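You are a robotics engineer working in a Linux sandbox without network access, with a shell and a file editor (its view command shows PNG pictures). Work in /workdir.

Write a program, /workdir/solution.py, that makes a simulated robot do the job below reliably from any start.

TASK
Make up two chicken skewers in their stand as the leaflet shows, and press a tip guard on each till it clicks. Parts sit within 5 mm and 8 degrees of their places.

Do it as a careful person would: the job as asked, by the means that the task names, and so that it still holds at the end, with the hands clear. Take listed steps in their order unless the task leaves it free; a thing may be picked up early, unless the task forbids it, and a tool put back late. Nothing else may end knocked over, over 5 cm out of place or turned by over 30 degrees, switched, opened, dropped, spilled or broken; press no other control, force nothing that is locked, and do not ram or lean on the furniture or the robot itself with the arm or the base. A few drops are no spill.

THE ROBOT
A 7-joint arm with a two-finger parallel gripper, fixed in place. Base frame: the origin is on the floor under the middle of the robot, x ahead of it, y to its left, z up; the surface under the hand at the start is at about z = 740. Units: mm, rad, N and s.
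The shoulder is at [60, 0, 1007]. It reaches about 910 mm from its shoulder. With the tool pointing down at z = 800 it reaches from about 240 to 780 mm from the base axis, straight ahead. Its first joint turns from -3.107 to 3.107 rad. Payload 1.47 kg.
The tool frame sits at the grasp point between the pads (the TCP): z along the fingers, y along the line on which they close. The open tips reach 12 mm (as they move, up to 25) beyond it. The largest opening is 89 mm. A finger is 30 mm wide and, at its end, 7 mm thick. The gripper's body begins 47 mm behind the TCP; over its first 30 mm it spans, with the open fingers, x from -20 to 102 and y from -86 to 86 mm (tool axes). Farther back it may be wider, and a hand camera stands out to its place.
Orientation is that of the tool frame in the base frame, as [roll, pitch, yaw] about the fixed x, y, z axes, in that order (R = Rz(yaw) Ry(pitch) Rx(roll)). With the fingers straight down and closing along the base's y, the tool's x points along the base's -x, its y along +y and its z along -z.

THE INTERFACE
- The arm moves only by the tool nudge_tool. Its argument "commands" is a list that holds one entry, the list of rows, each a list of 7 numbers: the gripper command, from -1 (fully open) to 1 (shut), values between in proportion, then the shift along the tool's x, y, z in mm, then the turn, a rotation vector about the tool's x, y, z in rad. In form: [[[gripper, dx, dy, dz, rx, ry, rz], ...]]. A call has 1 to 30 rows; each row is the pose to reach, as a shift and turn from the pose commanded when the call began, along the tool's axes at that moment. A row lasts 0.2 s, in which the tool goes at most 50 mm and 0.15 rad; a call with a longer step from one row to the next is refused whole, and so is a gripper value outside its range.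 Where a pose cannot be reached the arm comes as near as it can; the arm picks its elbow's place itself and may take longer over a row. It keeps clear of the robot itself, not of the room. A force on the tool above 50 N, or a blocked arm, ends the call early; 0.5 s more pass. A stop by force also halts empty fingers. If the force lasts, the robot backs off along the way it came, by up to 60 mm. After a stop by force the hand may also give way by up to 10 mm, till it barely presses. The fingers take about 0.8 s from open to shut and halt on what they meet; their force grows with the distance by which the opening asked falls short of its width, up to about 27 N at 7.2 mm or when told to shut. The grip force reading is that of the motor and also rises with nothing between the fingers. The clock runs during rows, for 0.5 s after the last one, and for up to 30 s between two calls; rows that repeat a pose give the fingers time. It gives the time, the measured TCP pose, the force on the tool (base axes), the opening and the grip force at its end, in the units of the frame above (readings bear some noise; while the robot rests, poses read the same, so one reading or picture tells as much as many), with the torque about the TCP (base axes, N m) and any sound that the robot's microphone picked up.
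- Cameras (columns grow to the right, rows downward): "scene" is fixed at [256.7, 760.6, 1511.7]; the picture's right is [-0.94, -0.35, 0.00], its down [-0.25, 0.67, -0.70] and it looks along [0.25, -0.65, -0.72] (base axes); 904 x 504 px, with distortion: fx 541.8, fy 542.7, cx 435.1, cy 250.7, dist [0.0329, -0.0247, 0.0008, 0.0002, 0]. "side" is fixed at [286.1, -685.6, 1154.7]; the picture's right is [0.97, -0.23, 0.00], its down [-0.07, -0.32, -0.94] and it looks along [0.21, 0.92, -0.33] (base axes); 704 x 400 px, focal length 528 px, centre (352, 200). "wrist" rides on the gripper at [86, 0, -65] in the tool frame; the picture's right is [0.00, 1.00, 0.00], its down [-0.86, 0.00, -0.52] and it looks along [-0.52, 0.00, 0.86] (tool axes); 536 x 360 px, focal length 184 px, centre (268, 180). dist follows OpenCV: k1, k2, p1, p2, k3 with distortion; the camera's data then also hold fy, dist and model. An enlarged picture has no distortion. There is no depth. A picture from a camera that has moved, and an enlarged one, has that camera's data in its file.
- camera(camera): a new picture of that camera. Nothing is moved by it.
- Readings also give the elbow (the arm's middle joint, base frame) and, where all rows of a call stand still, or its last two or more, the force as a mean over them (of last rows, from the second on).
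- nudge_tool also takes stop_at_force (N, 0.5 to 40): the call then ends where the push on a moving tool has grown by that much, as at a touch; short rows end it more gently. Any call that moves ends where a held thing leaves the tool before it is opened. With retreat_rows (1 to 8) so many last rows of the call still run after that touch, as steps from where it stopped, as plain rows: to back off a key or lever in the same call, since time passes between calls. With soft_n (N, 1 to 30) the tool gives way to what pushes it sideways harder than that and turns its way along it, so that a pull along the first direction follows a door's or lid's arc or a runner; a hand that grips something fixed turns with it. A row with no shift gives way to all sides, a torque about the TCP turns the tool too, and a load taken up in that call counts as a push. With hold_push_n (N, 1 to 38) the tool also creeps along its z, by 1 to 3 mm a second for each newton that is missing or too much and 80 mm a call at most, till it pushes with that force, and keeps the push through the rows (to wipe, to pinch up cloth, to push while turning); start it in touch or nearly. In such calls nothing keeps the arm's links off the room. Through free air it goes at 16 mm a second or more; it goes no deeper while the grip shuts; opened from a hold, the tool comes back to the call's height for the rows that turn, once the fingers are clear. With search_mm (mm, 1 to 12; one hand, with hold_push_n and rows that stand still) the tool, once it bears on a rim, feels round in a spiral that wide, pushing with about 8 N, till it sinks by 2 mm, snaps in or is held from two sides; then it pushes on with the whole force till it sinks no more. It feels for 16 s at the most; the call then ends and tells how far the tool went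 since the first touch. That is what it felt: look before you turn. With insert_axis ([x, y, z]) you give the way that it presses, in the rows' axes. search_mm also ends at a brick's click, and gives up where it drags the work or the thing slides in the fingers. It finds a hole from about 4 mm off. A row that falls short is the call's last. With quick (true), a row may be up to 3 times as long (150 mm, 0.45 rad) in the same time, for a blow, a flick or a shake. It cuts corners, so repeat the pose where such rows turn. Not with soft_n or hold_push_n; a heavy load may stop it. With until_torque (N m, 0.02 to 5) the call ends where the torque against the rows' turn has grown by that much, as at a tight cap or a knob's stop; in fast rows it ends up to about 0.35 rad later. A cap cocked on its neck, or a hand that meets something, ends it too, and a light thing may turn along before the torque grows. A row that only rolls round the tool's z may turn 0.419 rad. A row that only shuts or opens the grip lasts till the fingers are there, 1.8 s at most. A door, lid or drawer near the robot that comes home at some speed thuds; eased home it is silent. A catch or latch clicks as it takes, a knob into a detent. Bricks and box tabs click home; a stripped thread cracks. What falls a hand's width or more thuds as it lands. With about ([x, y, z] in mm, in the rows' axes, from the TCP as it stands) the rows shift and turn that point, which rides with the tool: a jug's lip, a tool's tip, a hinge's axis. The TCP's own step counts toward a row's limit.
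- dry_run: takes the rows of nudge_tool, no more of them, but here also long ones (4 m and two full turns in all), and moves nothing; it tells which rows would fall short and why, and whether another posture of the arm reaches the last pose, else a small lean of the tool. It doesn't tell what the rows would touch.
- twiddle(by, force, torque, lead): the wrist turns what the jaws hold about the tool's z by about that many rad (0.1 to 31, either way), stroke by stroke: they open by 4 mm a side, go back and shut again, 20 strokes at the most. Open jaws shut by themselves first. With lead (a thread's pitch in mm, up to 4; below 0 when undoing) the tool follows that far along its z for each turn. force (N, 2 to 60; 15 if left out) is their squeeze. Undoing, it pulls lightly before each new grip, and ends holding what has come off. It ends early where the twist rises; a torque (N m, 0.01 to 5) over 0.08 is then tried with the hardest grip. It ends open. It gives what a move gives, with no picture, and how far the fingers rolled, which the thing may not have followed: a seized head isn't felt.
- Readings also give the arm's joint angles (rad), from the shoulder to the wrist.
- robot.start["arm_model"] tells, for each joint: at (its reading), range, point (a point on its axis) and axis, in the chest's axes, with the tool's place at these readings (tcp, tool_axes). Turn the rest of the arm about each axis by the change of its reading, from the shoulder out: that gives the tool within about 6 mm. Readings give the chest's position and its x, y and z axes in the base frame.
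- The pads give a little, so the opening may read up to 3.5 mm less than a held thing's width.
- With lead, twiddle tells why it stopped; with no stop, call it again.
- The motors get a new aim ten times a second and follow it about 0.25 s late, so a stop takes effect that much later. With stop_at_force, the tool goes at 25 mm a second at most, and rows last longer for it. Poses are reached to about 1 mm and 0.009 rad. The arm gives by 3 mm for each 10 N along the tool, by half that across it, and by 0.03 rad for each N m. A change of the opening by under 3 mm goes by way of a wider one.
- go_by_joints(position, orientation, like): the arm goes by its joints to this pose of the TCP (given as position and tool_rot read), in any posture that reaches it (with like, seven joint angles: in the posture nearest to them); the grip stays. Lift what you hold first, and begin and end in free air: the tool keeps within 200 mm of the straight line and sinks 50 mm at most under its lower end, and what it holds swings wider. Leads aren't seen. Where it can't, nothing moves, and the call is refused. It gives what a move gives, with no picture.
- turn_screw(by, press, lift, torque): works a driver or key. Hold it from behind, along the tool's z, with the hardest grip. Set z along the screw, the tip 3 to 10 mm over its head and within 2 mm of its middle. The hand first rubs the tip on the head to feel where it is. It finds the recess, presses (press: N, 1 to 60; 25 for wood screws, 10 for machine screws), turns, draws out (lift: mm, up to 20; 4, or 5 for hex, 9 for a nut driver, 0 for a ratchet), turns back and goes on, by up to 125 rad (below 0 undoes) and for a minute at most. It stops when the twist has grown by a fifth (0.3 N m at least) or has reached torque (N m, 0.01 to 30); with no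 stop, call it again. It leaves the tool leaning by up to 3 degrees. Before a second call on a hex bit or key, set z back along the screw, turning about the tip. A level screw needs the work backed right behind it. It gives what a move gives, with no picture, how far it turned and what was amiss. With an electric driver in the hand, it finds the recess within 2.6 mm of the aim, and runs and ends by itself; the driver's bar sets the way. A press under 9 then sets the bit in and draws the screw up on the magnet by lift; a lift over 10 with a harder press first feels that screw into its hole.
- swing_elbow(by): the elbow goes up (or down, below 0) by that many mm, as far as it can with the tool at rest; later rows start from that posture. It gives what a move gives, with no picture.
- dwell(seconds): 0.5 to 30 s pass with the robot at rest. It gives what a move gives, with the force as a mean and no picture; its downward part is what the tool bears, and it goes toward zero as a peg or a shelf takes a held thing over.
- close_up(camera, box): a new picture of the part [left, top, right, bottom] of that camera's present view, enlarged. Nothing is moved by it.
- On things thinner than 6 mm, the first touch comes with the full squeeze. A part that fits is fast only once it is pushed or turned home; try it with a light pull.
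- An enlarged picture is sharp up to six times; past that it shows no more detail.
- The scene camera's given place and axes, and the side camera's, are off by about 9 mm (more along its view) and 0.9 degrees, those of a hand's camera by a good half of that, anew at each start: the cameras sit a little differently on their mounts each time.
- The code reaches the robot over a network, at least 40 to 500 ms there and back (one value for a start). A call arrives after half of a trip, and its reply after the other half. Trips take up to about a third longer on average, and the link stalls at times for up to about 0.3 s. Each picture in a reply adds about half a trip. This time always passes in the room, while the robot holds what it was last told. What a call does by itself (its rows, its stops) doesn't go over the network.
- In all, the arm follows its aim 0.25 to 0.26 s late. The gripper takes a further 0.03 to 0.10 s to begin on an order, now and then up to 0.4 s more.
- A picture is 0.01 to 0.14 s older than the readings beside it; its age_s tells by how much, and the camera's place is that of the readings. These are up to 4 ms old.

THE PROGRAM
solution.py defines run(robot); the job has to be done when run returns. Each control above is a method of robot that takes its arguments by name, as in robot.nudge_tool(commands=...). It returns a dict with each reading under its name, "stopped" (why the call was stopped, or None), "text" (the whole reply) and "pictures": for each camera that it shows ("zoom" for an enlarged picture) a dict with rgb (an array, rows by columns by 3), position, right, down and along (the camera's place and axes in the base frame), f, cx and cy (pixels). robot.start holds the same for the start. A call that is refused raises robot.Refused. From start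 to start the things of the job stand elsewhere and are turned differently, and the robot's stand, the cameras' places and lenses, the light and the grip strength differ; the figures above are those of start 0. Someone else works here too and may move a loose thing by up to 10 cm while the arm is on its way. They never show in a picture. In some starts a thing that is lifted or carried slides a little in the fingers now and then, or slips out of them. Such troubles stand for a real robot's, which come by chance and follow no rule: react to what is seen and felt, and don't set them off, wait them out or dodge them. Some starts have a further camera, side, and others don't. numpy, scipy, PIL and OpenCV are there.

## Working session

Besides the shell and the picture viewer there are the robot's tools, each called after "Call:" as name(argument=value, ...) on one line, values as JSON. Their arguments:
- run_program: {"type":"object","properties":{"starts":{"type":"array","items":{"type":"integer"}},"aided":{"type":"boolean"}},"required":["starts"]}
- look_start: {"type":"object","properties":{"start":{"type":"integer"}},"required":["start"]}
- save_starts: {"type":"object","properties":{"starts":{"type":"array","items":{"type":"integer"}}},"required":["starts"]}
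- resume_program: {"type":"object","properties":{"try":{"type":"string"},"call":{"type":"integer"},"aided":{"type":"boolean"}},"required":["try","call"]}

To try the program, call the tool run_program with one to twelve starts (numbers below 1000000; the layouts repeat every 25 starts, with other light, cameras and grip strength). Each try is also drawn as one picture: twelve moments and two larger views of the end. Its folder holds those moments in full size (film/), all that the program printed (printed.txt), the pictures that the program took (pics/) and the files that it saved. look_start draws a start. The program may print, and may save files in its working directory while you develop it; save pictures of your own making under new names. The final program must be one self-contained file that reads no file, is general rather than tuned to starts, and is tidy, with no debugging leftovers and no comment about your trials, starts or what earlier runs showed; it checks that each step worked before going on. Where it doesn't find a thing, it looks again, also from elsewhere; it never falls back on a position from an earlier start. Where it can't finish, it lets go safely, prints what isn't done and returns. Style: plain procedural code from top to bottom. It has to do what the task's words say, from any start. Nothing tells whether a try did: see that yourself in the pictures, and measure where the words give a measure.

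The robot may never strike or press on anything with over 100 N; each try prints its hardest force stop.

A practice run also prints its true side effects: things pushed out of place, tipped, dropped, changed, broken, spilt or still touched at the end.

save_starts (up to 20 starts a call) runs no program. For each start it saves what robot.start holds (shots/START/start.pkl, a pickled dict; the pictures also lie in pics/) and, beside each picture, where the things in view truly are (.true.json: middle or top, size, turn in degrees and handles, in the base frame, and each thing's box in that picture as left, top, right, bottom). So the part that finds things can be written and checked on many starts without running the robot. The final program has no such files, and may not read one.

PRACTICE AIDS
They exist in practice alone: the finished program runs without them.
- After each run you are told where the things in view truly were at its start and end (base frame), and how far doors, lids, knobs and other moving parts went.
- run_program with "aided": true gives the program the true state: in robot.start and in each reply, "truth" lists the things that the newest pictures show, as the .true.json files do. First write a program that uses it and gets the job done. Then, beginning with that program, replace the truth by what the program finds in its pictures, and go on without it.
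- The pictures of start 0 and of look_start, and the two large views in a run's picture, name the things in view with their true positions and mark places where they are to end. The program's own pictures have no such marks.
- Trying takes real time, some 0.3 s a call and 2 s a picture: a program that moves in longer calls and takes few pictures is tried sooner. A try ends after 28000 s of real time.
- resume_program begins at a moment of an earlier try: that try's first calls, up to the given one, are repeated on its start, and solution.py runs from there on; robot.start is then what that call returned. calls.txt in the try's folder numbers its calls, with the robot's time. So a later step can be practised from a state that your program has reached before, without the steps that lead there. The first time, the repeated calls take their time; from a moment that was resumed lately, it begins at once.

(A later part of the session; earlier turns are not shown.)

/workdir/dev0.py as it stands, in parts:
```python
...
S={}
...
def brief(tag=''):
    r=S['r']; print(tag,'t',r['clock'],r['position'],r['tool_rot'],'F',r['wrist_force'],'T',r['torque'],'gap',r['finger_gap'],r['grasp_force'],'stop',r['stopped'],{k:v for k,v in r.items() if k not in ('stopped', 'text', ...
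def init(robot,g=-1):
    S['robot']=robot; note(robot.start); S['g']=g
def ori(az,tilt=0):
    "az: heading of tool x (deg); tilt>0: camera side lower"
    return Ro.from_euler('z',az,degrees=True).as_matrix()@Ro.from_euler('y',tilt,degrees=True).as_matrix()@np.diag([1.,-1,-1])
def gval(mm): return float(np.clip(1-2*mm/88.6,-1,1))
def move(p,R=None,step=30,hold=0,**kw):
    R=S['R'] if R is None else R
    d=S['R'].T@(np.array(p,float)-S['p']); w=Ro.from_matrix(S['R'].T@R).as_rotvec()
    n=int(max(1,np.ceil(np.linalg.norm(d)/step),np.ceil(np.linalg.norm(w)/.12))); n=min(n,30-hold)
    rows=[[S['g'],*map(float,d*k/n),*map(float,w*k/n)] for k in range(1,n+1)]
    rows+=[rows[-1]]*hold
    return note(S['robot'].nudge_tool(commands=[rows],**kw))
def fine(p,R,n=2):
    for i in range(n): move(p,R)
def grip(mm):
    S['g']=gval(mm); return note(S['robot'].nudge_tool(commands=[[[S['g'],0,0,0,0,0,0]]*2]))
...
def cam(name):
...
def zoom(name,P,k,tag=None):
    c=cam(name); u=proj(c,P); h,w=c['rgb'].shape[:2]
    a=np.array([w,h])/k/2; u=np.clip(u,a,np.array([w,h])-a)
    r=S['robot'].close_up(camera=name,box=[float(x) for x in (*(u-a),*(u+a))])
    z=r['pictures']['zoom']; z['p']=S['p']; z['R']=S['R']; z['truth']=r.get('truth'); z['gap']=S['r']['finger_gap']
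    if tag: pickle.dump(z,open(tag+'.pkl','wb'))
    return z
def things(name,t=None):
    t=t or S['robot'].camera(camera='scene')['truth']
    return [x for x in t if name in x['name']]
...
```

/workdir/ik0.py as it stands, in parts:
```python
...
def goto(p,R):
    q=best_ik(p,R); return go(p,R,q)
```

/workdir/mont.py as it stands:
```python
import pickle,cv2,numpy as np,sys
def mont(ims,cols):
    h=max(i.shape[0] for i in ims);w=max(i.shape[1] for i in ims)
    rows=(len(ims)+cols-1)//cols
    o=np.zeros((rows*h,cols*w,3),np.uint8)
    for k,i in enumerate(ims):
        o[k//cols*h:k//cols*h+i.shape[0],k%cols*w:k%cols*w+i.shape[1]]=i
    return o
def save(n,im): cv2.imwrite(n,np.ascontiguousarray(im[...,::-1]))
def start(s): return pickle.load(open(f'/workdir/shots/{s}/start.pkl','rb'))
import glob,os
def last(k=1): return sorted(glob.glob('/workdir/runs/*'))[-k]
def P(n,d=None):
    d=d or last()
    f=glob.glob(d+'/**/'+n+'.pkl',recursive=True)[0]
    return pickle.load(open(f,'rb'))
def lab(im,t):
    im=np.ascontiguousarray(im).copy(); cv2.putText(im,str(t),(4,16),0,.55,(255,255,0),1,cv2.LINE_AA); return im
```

Call:
run_program(starts=[0], aided=true)

```text
start 0: the program ran to its end; ended at 66 s after 52 calls; force stops 0; side effects: none; picture: runs/005_start0/film.png
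truly, at the start (base frame, mm): steel skewer middle [541.0, -130.0, 771.0], turned -90.0 degrees; chicken cube middle [564.0, 347.0, 770.0], turned -4.0 degrees; green pepper ring middle [670.0, 3.0, 763.0], turned 124.0 degrees; chicken cube middle [424.0, 258.0, 766.0], turned 75.0 degrees; cherry tomato middle [504.0, 162.0, 766.0], turned 161.0 degrees; chicken cube middle [438.0, 361.0, 766.0], turned -101.0 degrees; steel skewer middle [541.0, -190.0, 771.0], turned -90.0 degrees; chicken cube middle [474.0, 264.0, 766.0], turned -25.0 degrees; green pepper ring middle [682.0, 246.0, 763.0], turned 70.0 degrees; chicken cube middle [433.0, 463.0, 766.0], turned 85.0 degrees; cherry tomato middle [437.0, 97.0, 766.0], turned 51.0 degrees; chicken cube middle [410.0, 408.0, 766.0], turned 85.0 degrees; tip guard middle [407.0, 10.0, 763.0], turned -17.0 degrees; tip guard middle [447.0, 30.0, 763.0], turned -78.0 degrees; steel vegetable tray middle [580.0, -10.0, 760.0], turned -90.0 degrees; skewer stand middle [570.0, 190.0, 771.0], turned -90.0 degrees
truly, at the end (base frame, mm): steel skewer middle [570.0, 235.0, 857.0], turned -34.0 degrees; chicken cube middle [564.0, 347.0, 770.0], turned -4.0 degrees; green pepper ring middle [670.0, 3.0, 763.0], turned 124.0 degrees; chicken cube middle [424.0, 258.0, 766.0], turned 75.0 degrees; cherry tomato middle [504.0, 162.0, 766.0], turned 161.0 degrees; chicken cube middle [438.0, 361.0, 766.0], turned -101.0 degrees; steel skewer middle [570.0, 145.0, 857.0], turned -50.0 degrees; chicken cube middle [474.0, 264.0, 766.0], turned -25.0 degrees; green pepper ring middle [682.0, 246.0, 763.0], turned 70.0 degrees; chicken cube middle [433.0, 463.0, 766.0], turned 85.0 degrees; cherry tomato middle [437.0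, 97.0, 766.0], turned 51.0 degrees; chicken cube middle [410.0, 408.0, 766.0], turned 85.0 degrees; tip guard middle [407.0, 10.0, 763.0], turned -17.0 degrees; tip guard middle [447.0, 30.0, 763.0], turned -78.0 degrees; skewer stand middle [570.0, 190.0, 771.0], turned -90.0 degrees; steel vegetable tray middle [580.0, -10.0, 760.0], turned -90.0 degrees
02] gap 30.0 0.1 stop None {'joint angles': [-0.236, 0.761, -0.101, 1.454, -0.066, 1.342, 2.845]}
grip t 45.3 [556.9, -189.5, 785.6] [3.14, -0.435, -3.138] F [1.1, 0.7, 0.1] T [0.0, -0.02, 0.02] gap 3.9 24.5 stop None {'mean force': [-0.14, -0.3, 0.0], 'joint angles': [-0.234, 0.761, -0.101, 1.454, -0.065, 1.342, 2.845]}
lift t 47.2 [556.2, -190.7, 825.5] [3.14, -0.433, -3.14] F [0.0, -0.3, -1.2] T [-0.02, -0.05, 0.03] gap 3.9 24.2 stop None {'joint angles': [-0.229, 0.702, -0.112, 1.435, -0.065, 1.421, 2.833]}
lift t 49.7 [559.0, -189.0, 1065.2] [-3.14, -0.438, -3.14] F [0.4, 0.7, -1.0] T [0.02, 0.01, 0.0] gap 3.9 24.4 stop None {'joint angles': [-0.229, 0.75, -0.164, 0.66, -0.054, 2.147, 2.747]}
     steel skewer [570.0, 235.0, 857.0] -34.0 0 [761.0, 953.0]
     steel skewer [543.0, -189.0, 1051.0] -90.0 90 [1037.0, 1065.0]
turned t 53.4 [559.1, 133.8, 1049.5] [-3.135, 1.128, -2.334] F [-0.1, 0.3, -1.4] T [0.01, -0.01, -0.03] gap 3.9 24.0 stop None {'joint angles': [0.188, -0.264, -0.077, 2.412, 1.595, 0.599, 1.182]}
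over t 56.1 [559.0, 134.7, 909.5] [3.138, 1.14, -2.344] F [0.1, -0.2, -0.1] T [0.0, -0.03, 0.0] gap 3.9 24.7 stop None {'joint angles': [0.175, 0.038, -0.106, 2.466, 2.023, 0.744, 0.634]}
     steel skewer [570.0, 235.0, 857.0] -34.0 0 [761.0, 953.0]
     steel skewer [569.0, 145.0, 894.0] -49.0 1 [798.0, 990.0]
in t 60.0 [560.1, 135.1, 872.7] [3.141, 1.14, -2.339] F [0.3, 0.9, 0.2] T [0.04, -0.05, -0.03] gap 3.9 25.0 stop stopped in row 12: the force on the tool changed by as much as was asked; the commanded pose now lies on the row's line, as far along as the tool got {'joint angles': [0.166, 0.145, -0.11, 2.456, 2.098, 0.805, 0.522], 'stopped in row 12': "the force on the tool changed by as much as was asked; the commanded pose now lies on the row's line, as far along as the tool got"}
     steel skewer [570.0, 235.0, 857.0] -34.0 0 [761.0, 953.0]
     steel skewer [570.0, 146.0, 857.0] -50.0 1 [761.0, 953.0]
open t 61.5 [559.9, 135.2, 872.7] [3.133, 1.131, -2.347] F [0.8, 0.0, -0.2] T [0.04, -0.01, 0.0] gap 24.7 0.0 stop None {'mean force': [-0.1, -0.21, 0.11], 'joint angles': [0.168, 0.143, -0.108, 2.454, 2.089, 0.794, 0.536]}
     steel skewer [570.0, 235.0, 857.0] -34.0 0 [761.0, 953.0]
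     steel skewer [570.0, 145.0, 857.0] -50.0 0 [761.0, 953.0]
     steel skewer [570.0, 235.0, 857.0] -34.0 0 [761.0, 953.0]
     steel skewer [570.0, 145.0, 857.0] -50.0 0 [761.0, 953.0]
     skewer stand [570.0, 190.0, 771.0] -90.0 0 [754.0, 788.0]
```

```bash
cd /workdir && python3 -c "
from mont import *
save('v/a.png',mont([cv2.resize(P(n)['rgb'],(620,int(620*P(n)['rgb'].shape[0]/P(n)['rgb'].shape[1]))) for n in ['sk_above0','sk_grip0','sk_over0','sk_overs0','sk_over1','both']],3))
"
sed -i "s/'truth', 'pictures','arm_model')})/'truth', 'pictures','arm_model','joint angles') and not k.startswith('stopped')})/; s/'stop',r\['stopped'\]/'stop',(r['stopped'] or '')[:70]/" lib0.py; cat lib0.py ik0.py > dev0.py
cat > e3.py <<'E'
def tr(name):
    for t in things(name):
        if t['centre'][2]>790: print('    ',t['name'],t['centre'],t['yaw'],t['tilt'],t['foot_top_z'])
def run(robot):
    init(robot,gval(25)); cam('wrist'); cam('scene'); 
    S['arm']={k:np.array(v,float) for k,v in ARM.items()}; S['chest']=np.array([0,0,1007.])
    jobs=[('chicken',[564,347,770],-49+90,24,29,25),('pepper',[682,246,763],120,18,26,25),('chicken',[438,361,766],79,24,29,15),('tomato',[437,97,766.5],90,25,28,0),('chicken',[424,258,766],75,24,29,0),('guard',[447,30,763],20,18,15,0)]
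    top=824
    for k,(name,c,az,h,w,tilt) in enumerate(jobs):
        c=np.array(c,float); t=np.radians(tilt)
        z0=25-(min(h/2,9)-2-15*np.sin(t))/np.cos(t) if tilt==0 else 25-(h/2-1.5-15*np.sin(t))/np.cos(t)
        R=ori(az,tilt); p=c-R@[0,0,z0]
        goto(np.r_[p[:2],1020],R); grip(w+18); move(p+[0,0,50],R)
        zoom('wrist',c,3,'above%d'%k)
        move(p,R,stop_at_force=5); brief('down')
        grip(0); brief('grip')
        zoom('wrist',c,4,'grip%d'%k)
        move(np.r_[p[:2],1020],R); tr(name)
        R=ori(120,tilt); p=np.array([570,235,953+h/2])-R@[0,0,z0]
        goto(p+[0,0,40],R); fine(p+[0,0,12],R); brief('over'); tr(name)
        zoom('wrist',[570,235,953+15],3,'over%d'%k)
        move(p+[0,0,-10],R,step=3,stop_at_force=4); brief('on'); tr(name); tr('steel skewer')
        if name=='guard':
            for i in range(6):
                move(S['p']+[0,0,-2],R,step=1,stop_at_force=30); brief('press'); tr(name)
                if S['r']['wrist_force'][2]>22: break
        else:
            move(p+[0,0,top-953-3],R,step=5,stop_at_force=4); brief('in'); tr(name)
        zoom('side',[570,235,900],3,'in%d'%k)
        grip(w+18); brief('open'); tr(name); tr('steel skewer')
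        move(S['p']-40*R[:,2]); move(np.r_[S['p'][:2],1020]); top+=h
    zoom('side',[570,190,860],3,'both'); tr('')
E
python3 -c "
from mont import *
print('ARM=',start(0)['arm_model'])" > arm.py
cat dev0.py arm.py e3.py > solution.py
```

```text
(no output)
```

View /workdir/v/a.png

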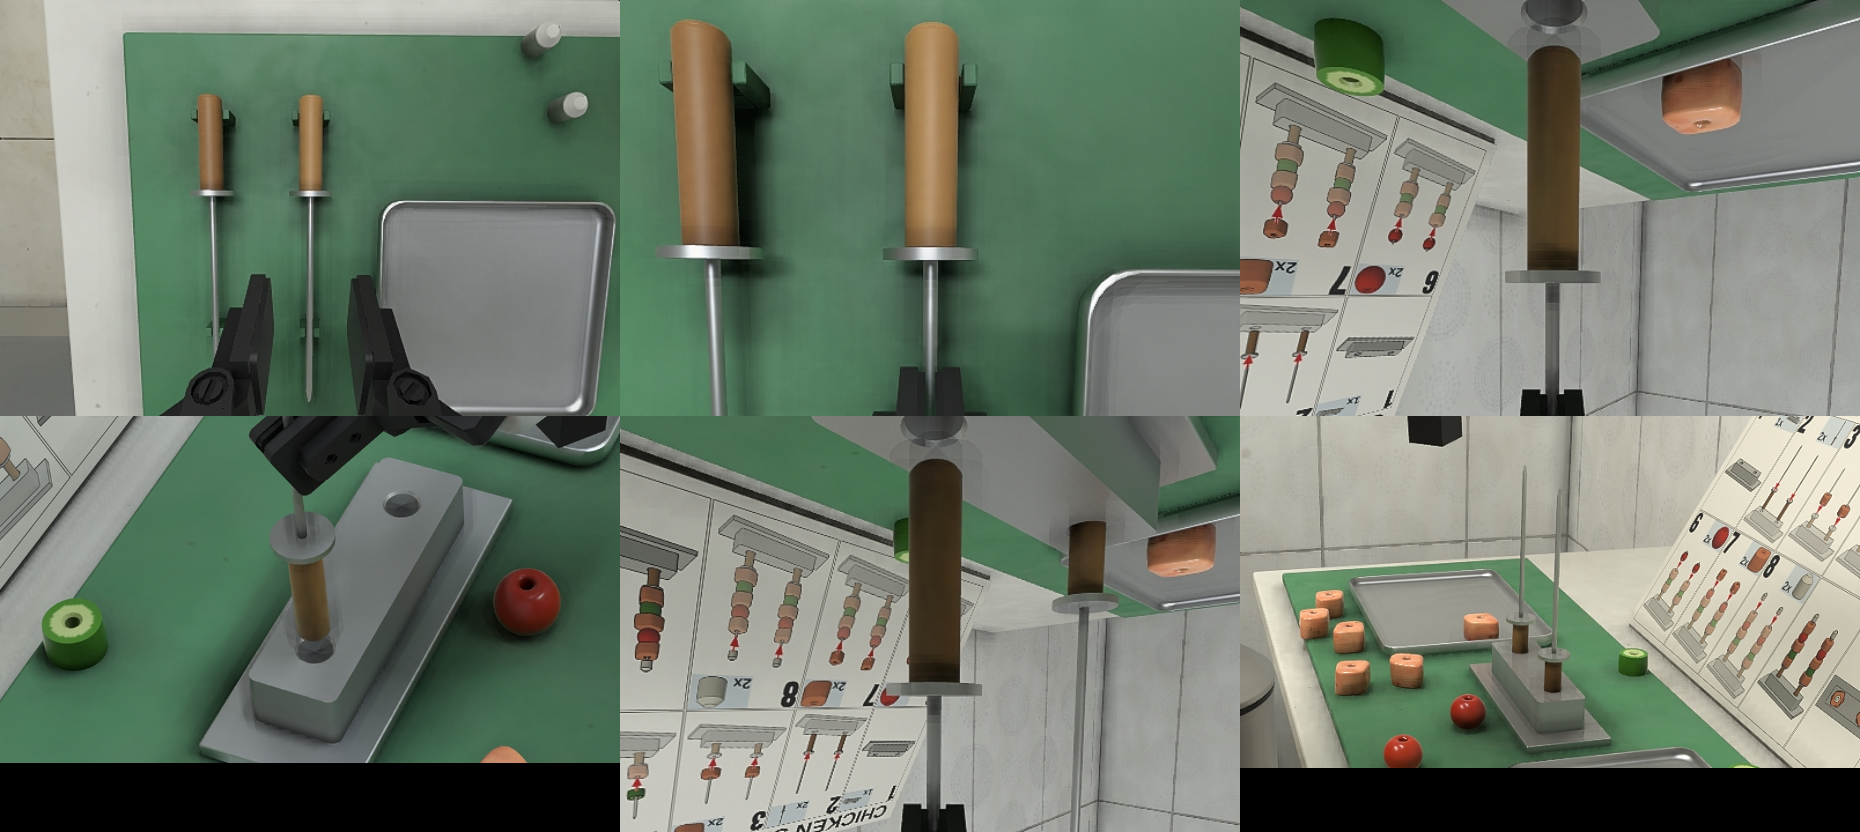

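Call:
resume_program(try="005_start0", call=52, aided=true)

```text
start 0: the program crashed; ended at 66 s after 3 calls; force stops 0; side effects: none; picture: runs/006_start0/film.png
truly, at the start (base frame, mm): steel skewer middle [541.0, -130.0, 771.0], turned -90.0 degrees; chicken cube middle [564.0, 347.0, 770.0], turned -4.0 degrees; green pepper ring middle [670.0, 3.0, 763.0], turned 124.0 degrees; chicken cube middle [424.0, 258.0, 766.0], turned 75.0 degrees; cherry tomato middle [504.0, 162.0, 766.0], turned 161.0 degrees; chicken cube middle [438.0, 361.0, 766.0], turned -101.0 degrees; steel skewer middle [541.0, -190.0, 771.0], turned -90.0 degrees; chicken cube middle [474.0, 264.0, 766.0], turned -25.0 degrees; green pepper ring middle [682.0, 246.0, 763.0], turned 70.0 degrees; chicken cube middle [433.0, 463.0, 766.0], turned 85.0 degrees; cherry tomato middle [437.0, 97.0, 766.0], turned 51.0 degrees; chicken cube middle [410.0, 408.0, 766.0], turned 85.0 degrees; tip guard middle [407.0, 10.0, 763.0], turned -17.0 degrees; tip guard middle [447.0, 30.0, 763.0], turned -78.0 degrees; steel vegetable tray middle [580.0, -10.0, 760.0], turned -90.0 degrees; skewer stand middle [570.0, 190.0, 771.0], turned -90.0 degrees
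truly, at the end (base frame, mm): steel skewer middle [570.0, 235.0, 857.0], turned -34.0 degrees; chicken cube middle [564.0, 347.0, 770.0], turned -4.0 degrees; green pepper ring middle [670.0, 3.0, 763.0], turned 124.0 degrees; chicken cube middle [424.0, 258.0, 766.0], turned 75.0 degrees; cherry tomato middle [504.0, 162.0, 766.0], turned 161.0 degrees; chicken cube middle [438.0, 361.0, 766.0], turned -101.0 degrees; steel skewer middle [570.0, 145.0, 857.0], turned -50.0 degrees; chicken cube middle [474.0, 264.0, 766.0], turned -25.0 degrees; green pepper ring middle [682.0, 246.0, 763.0], turned 70.0 degrees; chicken cube middle [433.0, 463.0, 766.0], turned 85.0 degrees; cherry tomato middle [437.0, 97.0, 766.0], turned 51.0 degrees; chicken cube middle [410.0, 408.0, 766.0], turned 85.0 degrees; tip guard middle [407.0, 10.0, 763.0], turned -17.0 degrees; tip guard middle [447.0, 30.0, 763.0], turned -78.0 degrees; skewer stand middle [570.0, 190.0, 771.0], turned -90.0 degrees; steel vegetable tray middle [580.0, -10.0, 760.0], turned -90.0 degrees
Traceback (most recent call last):
  File "solution.py", line 98, in run
    goto(np.r_[p[:2],1020],R); grip(w+18); move(p+[0,0,50],R)
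    ~~~~^^^^^^^^^^^^^^^^^^^^^
  File "solution.py", line 84, in goto
    q=best_ik(p,R); return go(p,R,q)
                           ~~^^^^^^^
  File "solution.py", line 30, in go
    return note(S['robot'].go_by_joints(position=list(map(float,p)),orientation=list(map(float,Ro.from_matrix(R).as_euler('xyz'))),**kw))
                ~~~~~~~~~~~~~~~~~~~~~~~^^^^^^^^^^^^^^^^^^^^^^^^^^^^^^^^^^^^^^^^^^^^^^^^^^^^^^^^^^^^^^^^^^^^^^^^^^^^^^^^^^^^^^^^^^^^^^^^^
Refused: it found no way there; nothing moved
```

```bash
cd /workdir && sed -i 's/-49+90/131/; s/763\],120,/763],160,/' e3.py && cat dev0.py arm.py e3.py > solution.py
```

```text
(no output)
```

Call:
resume_program(try="005_start0", call=52, aided=true)

```text
start 0: the program ran to its end; ended at 243 s after 165 calls; force stops 0; side effects: none; picture: runs/007_start0/film.png
truly, at the start (base frame, mm): steel skewer middle [541.0, -130.0, 771.0], turned -90.0 degrees; chicken cube middle [564.0, 347.0, 770.0], turned -4.0 degrees; green pepper ring middle [670.0, 3.0, 763.0], turned 124.0 degrees; chicken cube middle [424.0, 258.0, 766.0], turned 75.0 degrees; cherry tomato middle [504.0, 162.0, 766.0], turned 161.0 degrees; chicken cube middle [438.0, 361.0, 766.0], turned -101.0 degrees; steel skewer middle [541.0, -190.0, 771.0], turned -90.0 degrees; chicken cube middle [474.0, 264.0, 766.0], turned -25.0 degrees; green pepper ring middle [682.0, 246.0, 763.0], turned 70.0 degrees; chicken cube middle [433.0, 463.0, 766.0], turned 85.0 degrees; cherry tomato middle [437.0, 97.0, 766.0], turned 51.0 degrees; chicken cube middle [410.0, 408.0, 766.0], turned 85.0 degrees; tip guard middle [407.0, 10.0, 763.0], turned -17.0 degrees; tip guard middle [447.0, 30.0, 763.0], turned -78.0 degrees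; steel vegetable tray middle [580.0, -10.0, 760.0], turned -90.0 degrees; skewer stand middle [570.0, 190.0, 771.0], turned -90.0 degrees
truly, at the end (base frame, mm): steel skewer middle [570.0, 235.0, 857.0], turned -34.0 degrees; chicken cube middle [569.0, 235.0, 831.0], turned -15.0 degrees; green pepper ring middle [670.0, 3.0, 763.0], turned 124.0 degrees; chicken cube middle [570.0, 235.0, 922.0], turned 120.0 degrees; cherry tomato middle [504.0, 162.0, 766.0], turned 161.0 degrees; chicken cube middle [570.0, 235.0, 873.0], turned -61.0 degrees; steel skewer middle [570.0, 145.0, 857.0], turned -50.0 degrees; chicken cube middle [474.0, 265.0, 766.0], turned -25.0 degrees; green pepper ring middle [569.0, 235.0, 852.0], turned 30.0 degrees; chicken cube middle [433.0, 463.0, 766.0], turned 85.0 degrees; cherry tomato middle [569.0, 236.0, 897.0], turned 82.0 degrees; chicken cube middle [410.0, 408.0, 766.0], turned 85.0 degrees; tip guard middle [407.0, 10.0, 763.0], turned -17.0 degrees; tip guard middle [570.0, 235.0, 951.0], turned 21.0 degrees; skewer stand middle [570.0, 190.0, 771.0], turned -90.0 degrees; long green board middle [550.0, 190.0, 756.0], turned -90.0 degrees
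, -0.13, 0.09]}
     tip guard [448.0, 32.0, 1003.0] -79.0 0 [994.0, 1012.0]
over t 226.0 [570.0, 236.1, 993.8] [3.136, 0.0, 2.1] F [1.2, 0.5, 0.8] T [0.02, -0.02, 0.0] gap 15.1 27.6 stop  {}
     tip guard [569.0, 237.0, 976.0] 21.0 0 [967.0, 985.0]
on t 228.8 [570.1, 234.4, 969.8] [-3.138, -0.002, 2.091] F [0.0, 0.1, 1.2] T [-0.01, 0.0, 0.0] gap 15.1 27.4 stop  {}
     tip guard [570.0, 235.0, 952.0] 21.0 0 [943.0, 961.0]
     steel skewer [570.0, 235.0, 857.0] -34.0 0 [761.0, 953.0]
     steel skewer [570.0, 145.0, 857.0] -50.0 0 [761.0, 953.0]
press t 230.3 [570.0, 234.1, 968.6] [3.14, 0.0, 2.1] F [-0.8, -0.1, 2.9] T [0.02, -0.01, -0.02] gap 15.1 26.7 stop  {'heard': 'snap'}
     tip guard [569.0, 235.0, 951.0] 21.0 0 [942.0, 960.0]
press t 231.9 [570.3, 234.9, 968.6] [3.138, 0.007, 2.093] F [-0.4, -0.1, 4.9] T [0.03, 0.09, 0.0] gap 15.1 26.7 stop  {}
     tip guard [570.0, 236.0, 951.0] 21.0 0 [942.0, 960.0]
press t 233.2 [570.4, 234.7, 968.5] [3.14, -0.002, 2.093] F [0.7, -0.5, 6.1] T [-0.04, 0.01, 0.01] gap 15.1 26.8 stop  {}
     tip guard [570.0, 236.0, 951.0] 21.0 0 [942.0, 960.0]
press t 234.5 [571.0, 234.8, 968.7] [3.138, -0.002, 2.093] F [0.3, -0.4, 9.8] T [-0.05, 0.07, 0.04] gap 15.1 26.7 stop  {}
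     tip guard [571.0, 236.0, 951.0] 21.0 0 [942.0, 960.0]
press t 235.8 [571.2, 235.3, 968.6] [-3.141, 0.005, 2.092] F [-0.7, -1.4, 12.8] T [0.05, 0.03, 0.01] gap 15.1 26.4 stop  {}
     tip guard [571.0, 236.0, 951.0] 21.0 0 [942.0, 960.0]
press t 237.2 [572.2, 235.7, 968.5] [3.134, -0.003, 2.102] F [0.0, -0.5, 15.2] T [-0.03, 0.01, -0.01] gap 15.1 26.6 stop  {}
     tip guard [571.0, 237.0, 951.0] 21.0 0 [942.0, 960.0]
open t 239.6 [572.0, 235.5, 968.8] [3.137, -0.003, 2.102] F [0.4, -0.7, -0.1] T [0.05, 0.0, -0.05] gap 32.6 0.0 stop  {'mean force': [-0.14, 0.19, 0.46]}
     tip guard [570.0, 235.0, 951.0] 21.0 0 [942.0, 960.0]
     steel skewer [570.0, 235.0, 857.0] -34.0 0 [761.0, 953.0]
     steel skewer [570.0, 145.0, 857.0] -50.0 0 [761.0, 953.0]
     steel skewer [570.0, 235.0, 857.0] -34.0 0 [761.0, 953.0]
     chicken cube [569.0, 235.0, 831.0] -15.0 0 [819.0, 843.0]
     chicken cube [570.0, 235.0, 922.0] 120.0 0 [910.0, 934.0]
     chicken cube [570.0, 235.0, 873.0] -61.0 0 [861.0, 885.0]
     steel skewer [570.0, 145.0, 857.0] -50.0 0 [761.0, 953.0]
     green pepper ring [569.0, 235.0, 852.0] 30.0 0 [843.0, 861.0]
     cherry tomato [569.0, 236.0, 897.0] 82.0 0 [885.0, 910.0]
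     tip guard [570.0, 235.0, 951.0] 21.0 0 [942.0, 960.0]
```

```bash
cd /workdir && cut -c1-230 $(ls -d runs/* | tail -1)/printed.txt | sed "s/{'mean force.*//"; python3 -c "
from mont import *
ims=[]
for k in (0,1,3,5):
  for n in ('above','grip','over','in'):
    try: im=P(n+str(k))['rgb']
    except: continue
    ims.append(cv2.resize(im,(480,int(480*im.shape[0]/im.shape[1]))))
save('v/a.png',mont(ims,4))
"
```

```text
down t 76.4 [557.7, 353.7, 787.7] [-3.14, 0.438, 2.288] F [-0.3, -0.8, 0.5] T [0.01, -0.01, 0.0] gap 47.0 0.0 stop  {}
grip t 77.7 [557.9, 354.2, 788.1] [3.138, 0.429, 2.286] F [0.0, 0.6, 0.1] T [-0.01, 0.0, 0.02] gap 36.1 27.3 stop  
     chicken cube [564.0, 348.0, 1003.0] -4.0 1 [990.0, 1015.0]
over t 83.7 [565.3, 242.6, 995.3] [3.14, 0.442, 2.094] F [-0.1, -0.4, -0.7] T [0.0, 0.06, -0.04] gap 36.1 26.7 stop  {}
     chicken cube [570.0, 235.0, 977.0] -15.0 1 [965.0, 990.0]
on t 86.5 [565.5, 242.5, 974.2] [3.14, 0.433, 2.093] F [-0.1, 0.7, 0.0] T [0.0, 0.02, -0.04] gap 36.1 26.9 stop  {}
     chicken cube [570.0, 235.0, 956.0] -15.0 0 [944.0, 968.0]
     steel skewer [570.0, 235.0, 857.0] -34.0 0 [761.0, 953.0]
     steel skewer [570.0, 145.0, 857.0] -50.0 0 [761.0, 953.0]
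in t 92.7 [564.9, 241.7, 859.6] [3.14, 0.435, 2.093] F [-0.9, 0.0, 0.5] T [-0.04, -0.03, 0.0] gap 36.1 26.5 stop stopped in row 25: the force on the tool changed by as much as was ask {}
     chicken cube [569.0, 234.0, 842.0] -15.0 0 [829.0, 854.0]
open t 94.8 [565.0, 241.9, 859.6] [-3.133, 0.442, 2.098] F [0.1, -0.8, 0.4] T [0.03, 0.0, 0.01] gap 46.8 0.0 stop  
     chicken cube [569.0, 235.0, 831.0] -15.0 0 [819.0, 843.0]
     steel skewer [570.0, 235.0, 857.0] -34.0 0 [761.0, 953.0]
     steel skewer [570.0, 145.0, 857.0] -50.0 0 [761.0, 953.0]
down t 105.9 [673.6, 250.7, 785.5] [3.138, 0.44, 2.791] F [0.5, -0.8, 0.5] T [0.01, -0.02, 0.03] gap 43.9 0.1 stop  {'the wrist leant on something, up to 5 N': ''}
grip t 107.4 [672.9, 249.8, 784.9] [3.14, 0.44, 2.8] F [0.3, 0.0, 2.7] T [0.02, -0.05, -0.02] gap 25.9 26.7 stop  
     green pepper ring [680.0, 245.0, 998.0] 70.0 0 [988.0, 1007.0]
over t 114.2 [564.2, 244.0, 996.6] [3.14, 0.433, 2.089] F [-0.3, 0.0, 0.2] T [-0.04, 0.01, -0.01] gap 25.9 26.4 stop  {}
     green pepper ring [569.0, 236.0, 975.0] 30.0 0 [965.0, 984.0]
on t 117.0 [566.5, 243.9, 972.7] [-3.14, 0.433, 2.1] F [-0.9, -0.2, 0.8] T [0.0, 0.03, -0.04] gap 25.9 27.1 stop  {}
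     green pepper ring [571.0, 236.0, 951.0] 30.0 0 [942.0, 960.0]
     steel skewer [570.0, 236.0, 857.0] -35.0 0 [761.0, 953.0]
     steel skewer [570.0, 145.0, 857.0] -50.0 0 [761.0, 953.0]
in t 122.2 [565.2, 242.6, 875.9] [-3.14, 0.441, 2.1] F [0.0, 0.8, 0.4] T [0.0, -0.01, -0.01] gap 25.9 27.0 stop  {}
     green pepper ring [570.0, 235.0, 854.0] 30.0 0 [845.0, 863.0]
open t 124.2 [565.1, 242.7, 876.2] [-3.138, 0.441, 2.1] F [0.2, 0.1, 0.9] T [-0.03, 0.03, 0.02] gap 44.1 0.0 stop  
     green pepper ring [570.0, 235.0, 852.0] 30.0 0 [843.0, 861.0]
     steel skewer [570.0, 236.0, 857.0] -35.0 0 [761.0, 953.0]
     steel skewer [570.0, 145.0, 857.0] -50.0 0 [761.0, 953.0]
down t 135.3 [438.4, 365.4, 791.9] [3.135, 0.26, 1.377] F [-1.0, -0.5, 0.6] T [0.01, -0.05, 0.02] gap 46.7 0.1 stop stopped in row 2: the force on the tool changed by as much as was aske {}
grip t 136.8 [440.3, 365.5, 793.2] [3.135, 0.26, 1.381] F [-0.1, -1.6, 4.9] T [0.02, -0.08, -0.01] gap 29.2 27.2 stop  
     chicken cube [569.0, 235.0, 831.0] -15.0 0 [819.0, 843.0]
     chicken cube [437.0, 362.0, 991.0] -101.0 1 [979.0, 1003.0]
over t 143.6 [567.9, 238.2, 994.5] [-3.136, 0.267, 2.091] F [0.1, -0.4, 0.0] T [0.01, 0.02, -0.01] gap 29.2 27.1 stop  {}
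     chicken cube [569.0, 235.0, 831.0] -15.0 0 [819.0, 843.0]
     chicken cube [570.0, 234.0, 967.0] -60.0 1 [955.0, 980.0]
on t 146.3 [567.1, 240.0, 972.6] [3.14, 0.264, 2.098] F [0.7, -0.3, -0.9] T [0.01, 0.0, -0.03] gap 29.2 27.3 stop  {}
     chicken cube [569.0, 235.0, 831.0] -15.0 0 [819.0, 843.0]
     chicken cube [570.0, 236.0, 945.0] -60.0 1 [933.0, 958.0]
     steel skewer [570.0, 236.0, 857.0] -35.0 0 [761.0, 953.0]
     steel skewer [570.0, 145.0, 857.0] -50.0 0 [761.0, 953.0]
in t 150.8 [568.3, 238.9, 903.8] [3.138, 0.264, 2.096] F [0.6, 0.6, 1.5] T [0.05, 0.01, -0.01] gap 29.2 26.8 stop stopped in row 16: the force on the tool changed by as much as was ask {}
     chicken cube [569.0, 235.0, 831.0] -15.0 0 [819.0, 843.0]
     chicken cube [571.0, 235.0, 876.0] -60.0 1 [864.0, 889.0]
open t 152.8 [567.3, 238.8, 903.8] [3.138, 0.264, 2.096] F [0.5, -0.4, 1.4] T [-0.01, 0.0, -0.02] gap 47.5 0.0 stop  
     chicken cube [569.0, 235.0, 831.0] -15.0 0 [819.0, 843.0]
     chicken cube [570.0, 234.0, 873.0] -61.0 0 [861.0, 885.0]
     steel skewer [569.0, 235.0, 857.0] -34.0 0 [761.0, 953.0]
     steel skewer [570.0, 145.0, 857.0] -50.0 0 [761.0, 953.0]
down t 164.0 [438.0, 97.0, 785.9] [3.14, 0.002, 1.573] F [-0.6, -0.8, -0.2] T [0.0, 0.01, 0.02] gap 46.4 0.1 stop  {}
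grip t 165.4 [437.9, 97.1, 786.0] [3.14, 0.002, 1.573] F [-0.2, -1.1, 0.6] T [-0.01, 0.02, 0.04] gap 28.5 26.8 stop  
     cherry tomato [437.0, 97.0, 1000.0] 51.0 1 [987.0, 1013.0]
over t 171.9 [570.2, 235.2, 995.7] [-3.14, 0.005, 2.095] F [-1.0, 0.5, -0.9] T [-0.01, 0.0, 0.02] gap 28.5 27.1 stop  {}
     cherry tomato [570.0, 235.0, 976.0] 81.0 1 [963.0, 989.0]
on t 174.7 [569.9, 234.3, 973.4] [-3.142, -0.003, 2.094] F [0.1, 0.0, 0.4] T [-0.02, 0.01, -0.02] gap 28.5 27.0 stop  {}
     cherry tomato [570.0, 235.0, 954.0] 81.0 1 [941.0, 967.0]
     steel skewer [570.0, 236.0, 857.0] -34.0 0 [761.0, 953.0]
     steel skewer [570.0, 145.0, 857.0] -50.0 0 [761.0, 953.0]
in t 178.3 [569.4, 235.7, 916.7] [-3.142, -0.003, 2.094] F [-0.9, -0.8, 1.1] T [0.0, -0.03, -0.02] gap 28.5 26.5 stop  {}
     cherry tomato [569.0, 236.0, 898.0] 81.0 1 [885.0, 910.0]
open t 180.0 [569.5, 235.5, 918.1] [-3.142, -0.003, 2.094] F [0.7, 0.2, 0.2] T [0.0, 0.01, -0.01] gap 45.8 0.0 stop  
     cherry tomato [569.0, 236.0, 897.0] 82.0 0 [885.0, 910.0]
     steel skewer [570.0, 235.0, 857.0] -34.0 0 [761.0, 953.0]
     steel skewer [570.0, 145.0, 857.0] -50.0 0 [761.0, 953.0]
down t 191.2 [424.2, 258.7, 800.1] [3.14, 0.0, 1.307] F [0.7, 1.0, 0.8] T [0.02, 0.01, -0.01] gap 47.5 0.1 stop stopped in row 2: the force on the tool changed by as much as was aske {}
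grip t 192.7 [424.4, 258.8, 800.5] [3.14, -0.002, 1.312] F [0.1, 0.8, 0.3] T [0.01, 0.04, -0.01] gap 29.0 26.9 stop  
     chicken cube [569.0, 235.0, 831.0] -15.0 0 [819.0, 843.0]
     chicken cube [425.0, 257.0, 985.0] 75.0 0 [973.0, 997.0]
     chicken cube [570.0, 235.0, 873.0] -61.0 0 [861.0, 885.0]
over t 199.2 [569.6, 235.0, 993.2] [-3.14, -0.002, 2.093] F [0.5, 0.7, -0.1] T [0.01, -0.02, -0.01] gap 29.0 27.1 stop  {}
     chicken cube [569.0, 235.0, 831.0] -15.0 0 [819.0, 843.0]
     chicken cube [570.0, 234.0, 959.0] 120.0 0 [947.0, 971.0]
     chicken cube [570.0, 235.0, 873.0] -61.0 0 [861.0, 885.0]
on t 201.7 [570.8, 235.5, 972.3] [3.136, 0.009, 2.093] F [0.8, -0.3, 0.2] T [0.04, 0.0, 0.01] gap 29.0 26.9 stop  {}
     chicken cube [570.0, 235.0, 831.0] -15.0 0 [819.0, 843.0]
     chicken cube [571.0, 235.0, 938.0] 120.0 1 [926.0, 950.0]
     chicken cube [571.0, 235.0, 873.0] -61.0 0 [861.0, 885.0]
     steel skewer [570.0, 235.0, 857.0] -34.0 0 [761.0, 953.0]
     steel skewer [570.0, 145.0, 857.0] -50.0 0 [761.0, 953.0]
in t 204.0 [569.9, 234.9, 956.0] [3.138, 0.0, 2.101] F [0.2, 0.0, 0.6] T [0.01, 0.02, 0.0] gap 29.0 27.0 stop stopped in row 6: the force on the tool changed by as much as was aske {}
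     chicken cube [569.0, 235.0, 831.0] -15.0 0 [819.0, 843.0]
     chicken cube [570.0, 234.0, 922.0] 120.0 1 [910.0, 934.0]
     chicken cube [570.0, 234.0, 873.0] -61.0 0 [861.0, 885.0]
open t 205.8 [569.8, 234.8, 956.0] [3.138, 0.0, 2.101] F [0.0, 0.2, -0.6] T [0.03, 0.01, 0.02] gap 47.3 0.1 stop  
     chicken cube [569.0, 235.0, 831.0] -15.0 0 [819.0, 843.0]
     chicken cube [571.0, 235.0, 922.0] 120.0 0 [910.0, 934.0]
     chicken cube [570.0, 235.0, 873.0] -61.0 0 [861.0, 885.0]
     steel skewer [570.0, 236.0, 857.0] -34.0 0 [761.0, 953.0]
     steel skewer [570.0, 145.0, 857.0] -50.0 0 [761.0, 953.0]
down t 217.2 [446.2, 29.3, 780.7] [3.138, 0.002, 0.353] F [-1.0, 0.1, 0.4] T [-0.03, -0.02, 0.02] gap 33.5 0.0 stop  {}
grip t 218.7 [446.2, 29.2, 780.9] [3.138, 0.002, 0.353] F [0.0, 0.0, 0.0] T [0.02, 0.02, 0.01] gap 15.1 26.7 stop  
     tip guard [448.0, 32.0, 1003.0] -79.0 0 [994.0, 1012.0]
over t 226.0 [570.0, 236.1, 993.8] [3.136, 0.0, 2.1] F [1.2, 0.5, 0.8] T [0.02, -0.02, 0.0] gap 15.1 27.6 stop  {}
     tip guard [569.0, 237.0, 976.0] 21.0 0 [967.0, 985.0]
on t 228.8 [570.1, 234.4, 969.8] [-3.138, -0.002, 2.091] F [0.0, 0.1, 1.2] T [-0.01, 0.0, 0.0] gap 15.1 27.4 stop  {}
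     tip guard [570.0, 235.0, 952.0] 21.0 0 [943.0, 961.0]
     steel skewer [570.0, 235.0, 857.0] -34.0 0 [761.0, 953.0]
     steel skewer [570.0, 145.0, 857.0] -50.0 0 [761.0, 953.0]
press t 230.3 [570.0, 234.1, 968.6] [3.14, 0.0, 2.1] F [-0.8, -0.1, 2.9] T [0.02, -0.01, -0.02] gap 15.1 26.7 stop  {'heard': 'snap'}
     tip guard [569.0, 235.0, 951.0] 21.0 0 [942.0, 960.0]
press t 231.9 [570.3, 234.9, 968.6] [3.138, 0.007, 2.093] F [-0.4, -0.1, 4.9] T [0.03, 0.09, 0.0] gap 15.1 26.7 stop  {}
     tip guard [570.0, 236.0, 951.0] 21.0 0 [942.0, 960.0]
press t 233.2 [570.4, 234.7, 968.5] [3.14, -0.002, 2.093] F [0.7, -0.5, 6.1] T [-0.04, 0.01, 0.01] gap 15.1 26.8 stop  {}
     tip guard [570.0, 236.0, 951.0] 21.0 0 [942.0, 960.0]
press t 234.5 [571.0, 234.8, 968.7] [3.138, -0.002, 2.093] F [0.3, -0.4, 9.8] T [-0.05, 0.07, 0.04] gap 15.1 26.7 stop  {}
     tip guard [571.0, 236.0, 951.0] 21.0 0 [942.0, 960.0]
press t 235.8 [571.2, 235.3, 968.6] [-3.141, 0.005, 2.092] F [-0.7, -1.4, 12.8] T [0.05, 0.03, 0.01] gap 15.1 26.4 stop  {}
     tip guard [571.0, 236.0, 951.0] 21.0 0 [942.0, 960.0]
press t 237.2 [572.2, 235.7, 968.5] [3.134, -0.003, 2.102] F [0.0, -0.5, 15.2] T [-0.03, 0.01, -0.01] gap 15.1 26.6 stop  {}
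     tip guard [571.0, 237.0, 951.0] 21.0 0 [942.0, 960.0]
open t 239.6 [572.0, 235.5, 968.8] [3.137, -0.003, 2.102] F [0.4, -0.7, -0.1] T [0.05, 0.0, -0.05] gap 32.6 0.0 stop  
     tip guard [570.0, 235.0, 951.0] 21.0 0 [942.0, 960.0]
     steel skewer [570.0, 235.0, 857.0] -34.0 0 [761.0, 953.0]
     steel skewer [570.0, 145.0, 857.0] -50.0 0 [761.0, 953.0]
     steel skewer [570.0, 235.0, 857.0] -34.0 0 [761.0, 953.0]
     chicken cube [569.0, 235.0, 831.0] -15.0 0 [819.0, 843.0]
     chicken cube [570.0, 235.0, 922.0] 120.0 0 [910.0, 934.0]
     chicken cube [570.0, 235.0, 873.0] -61.0 0 [861.0, 885.0]
     steel skewer [570.0, 145.0, 857.0] -50.0 0 [761.0, 953.0]
     green pepper ring [569.0, 235.0, 852.0] 30.0 0 [843.0, 861.0]
     cherry tomato [569.0, 236.0, 897.0] 82.0 0 [885.0, 910.0]
     tip guard [570.0, 235.0, 951.0] 21.0 0 [942.0, 960.0]
```

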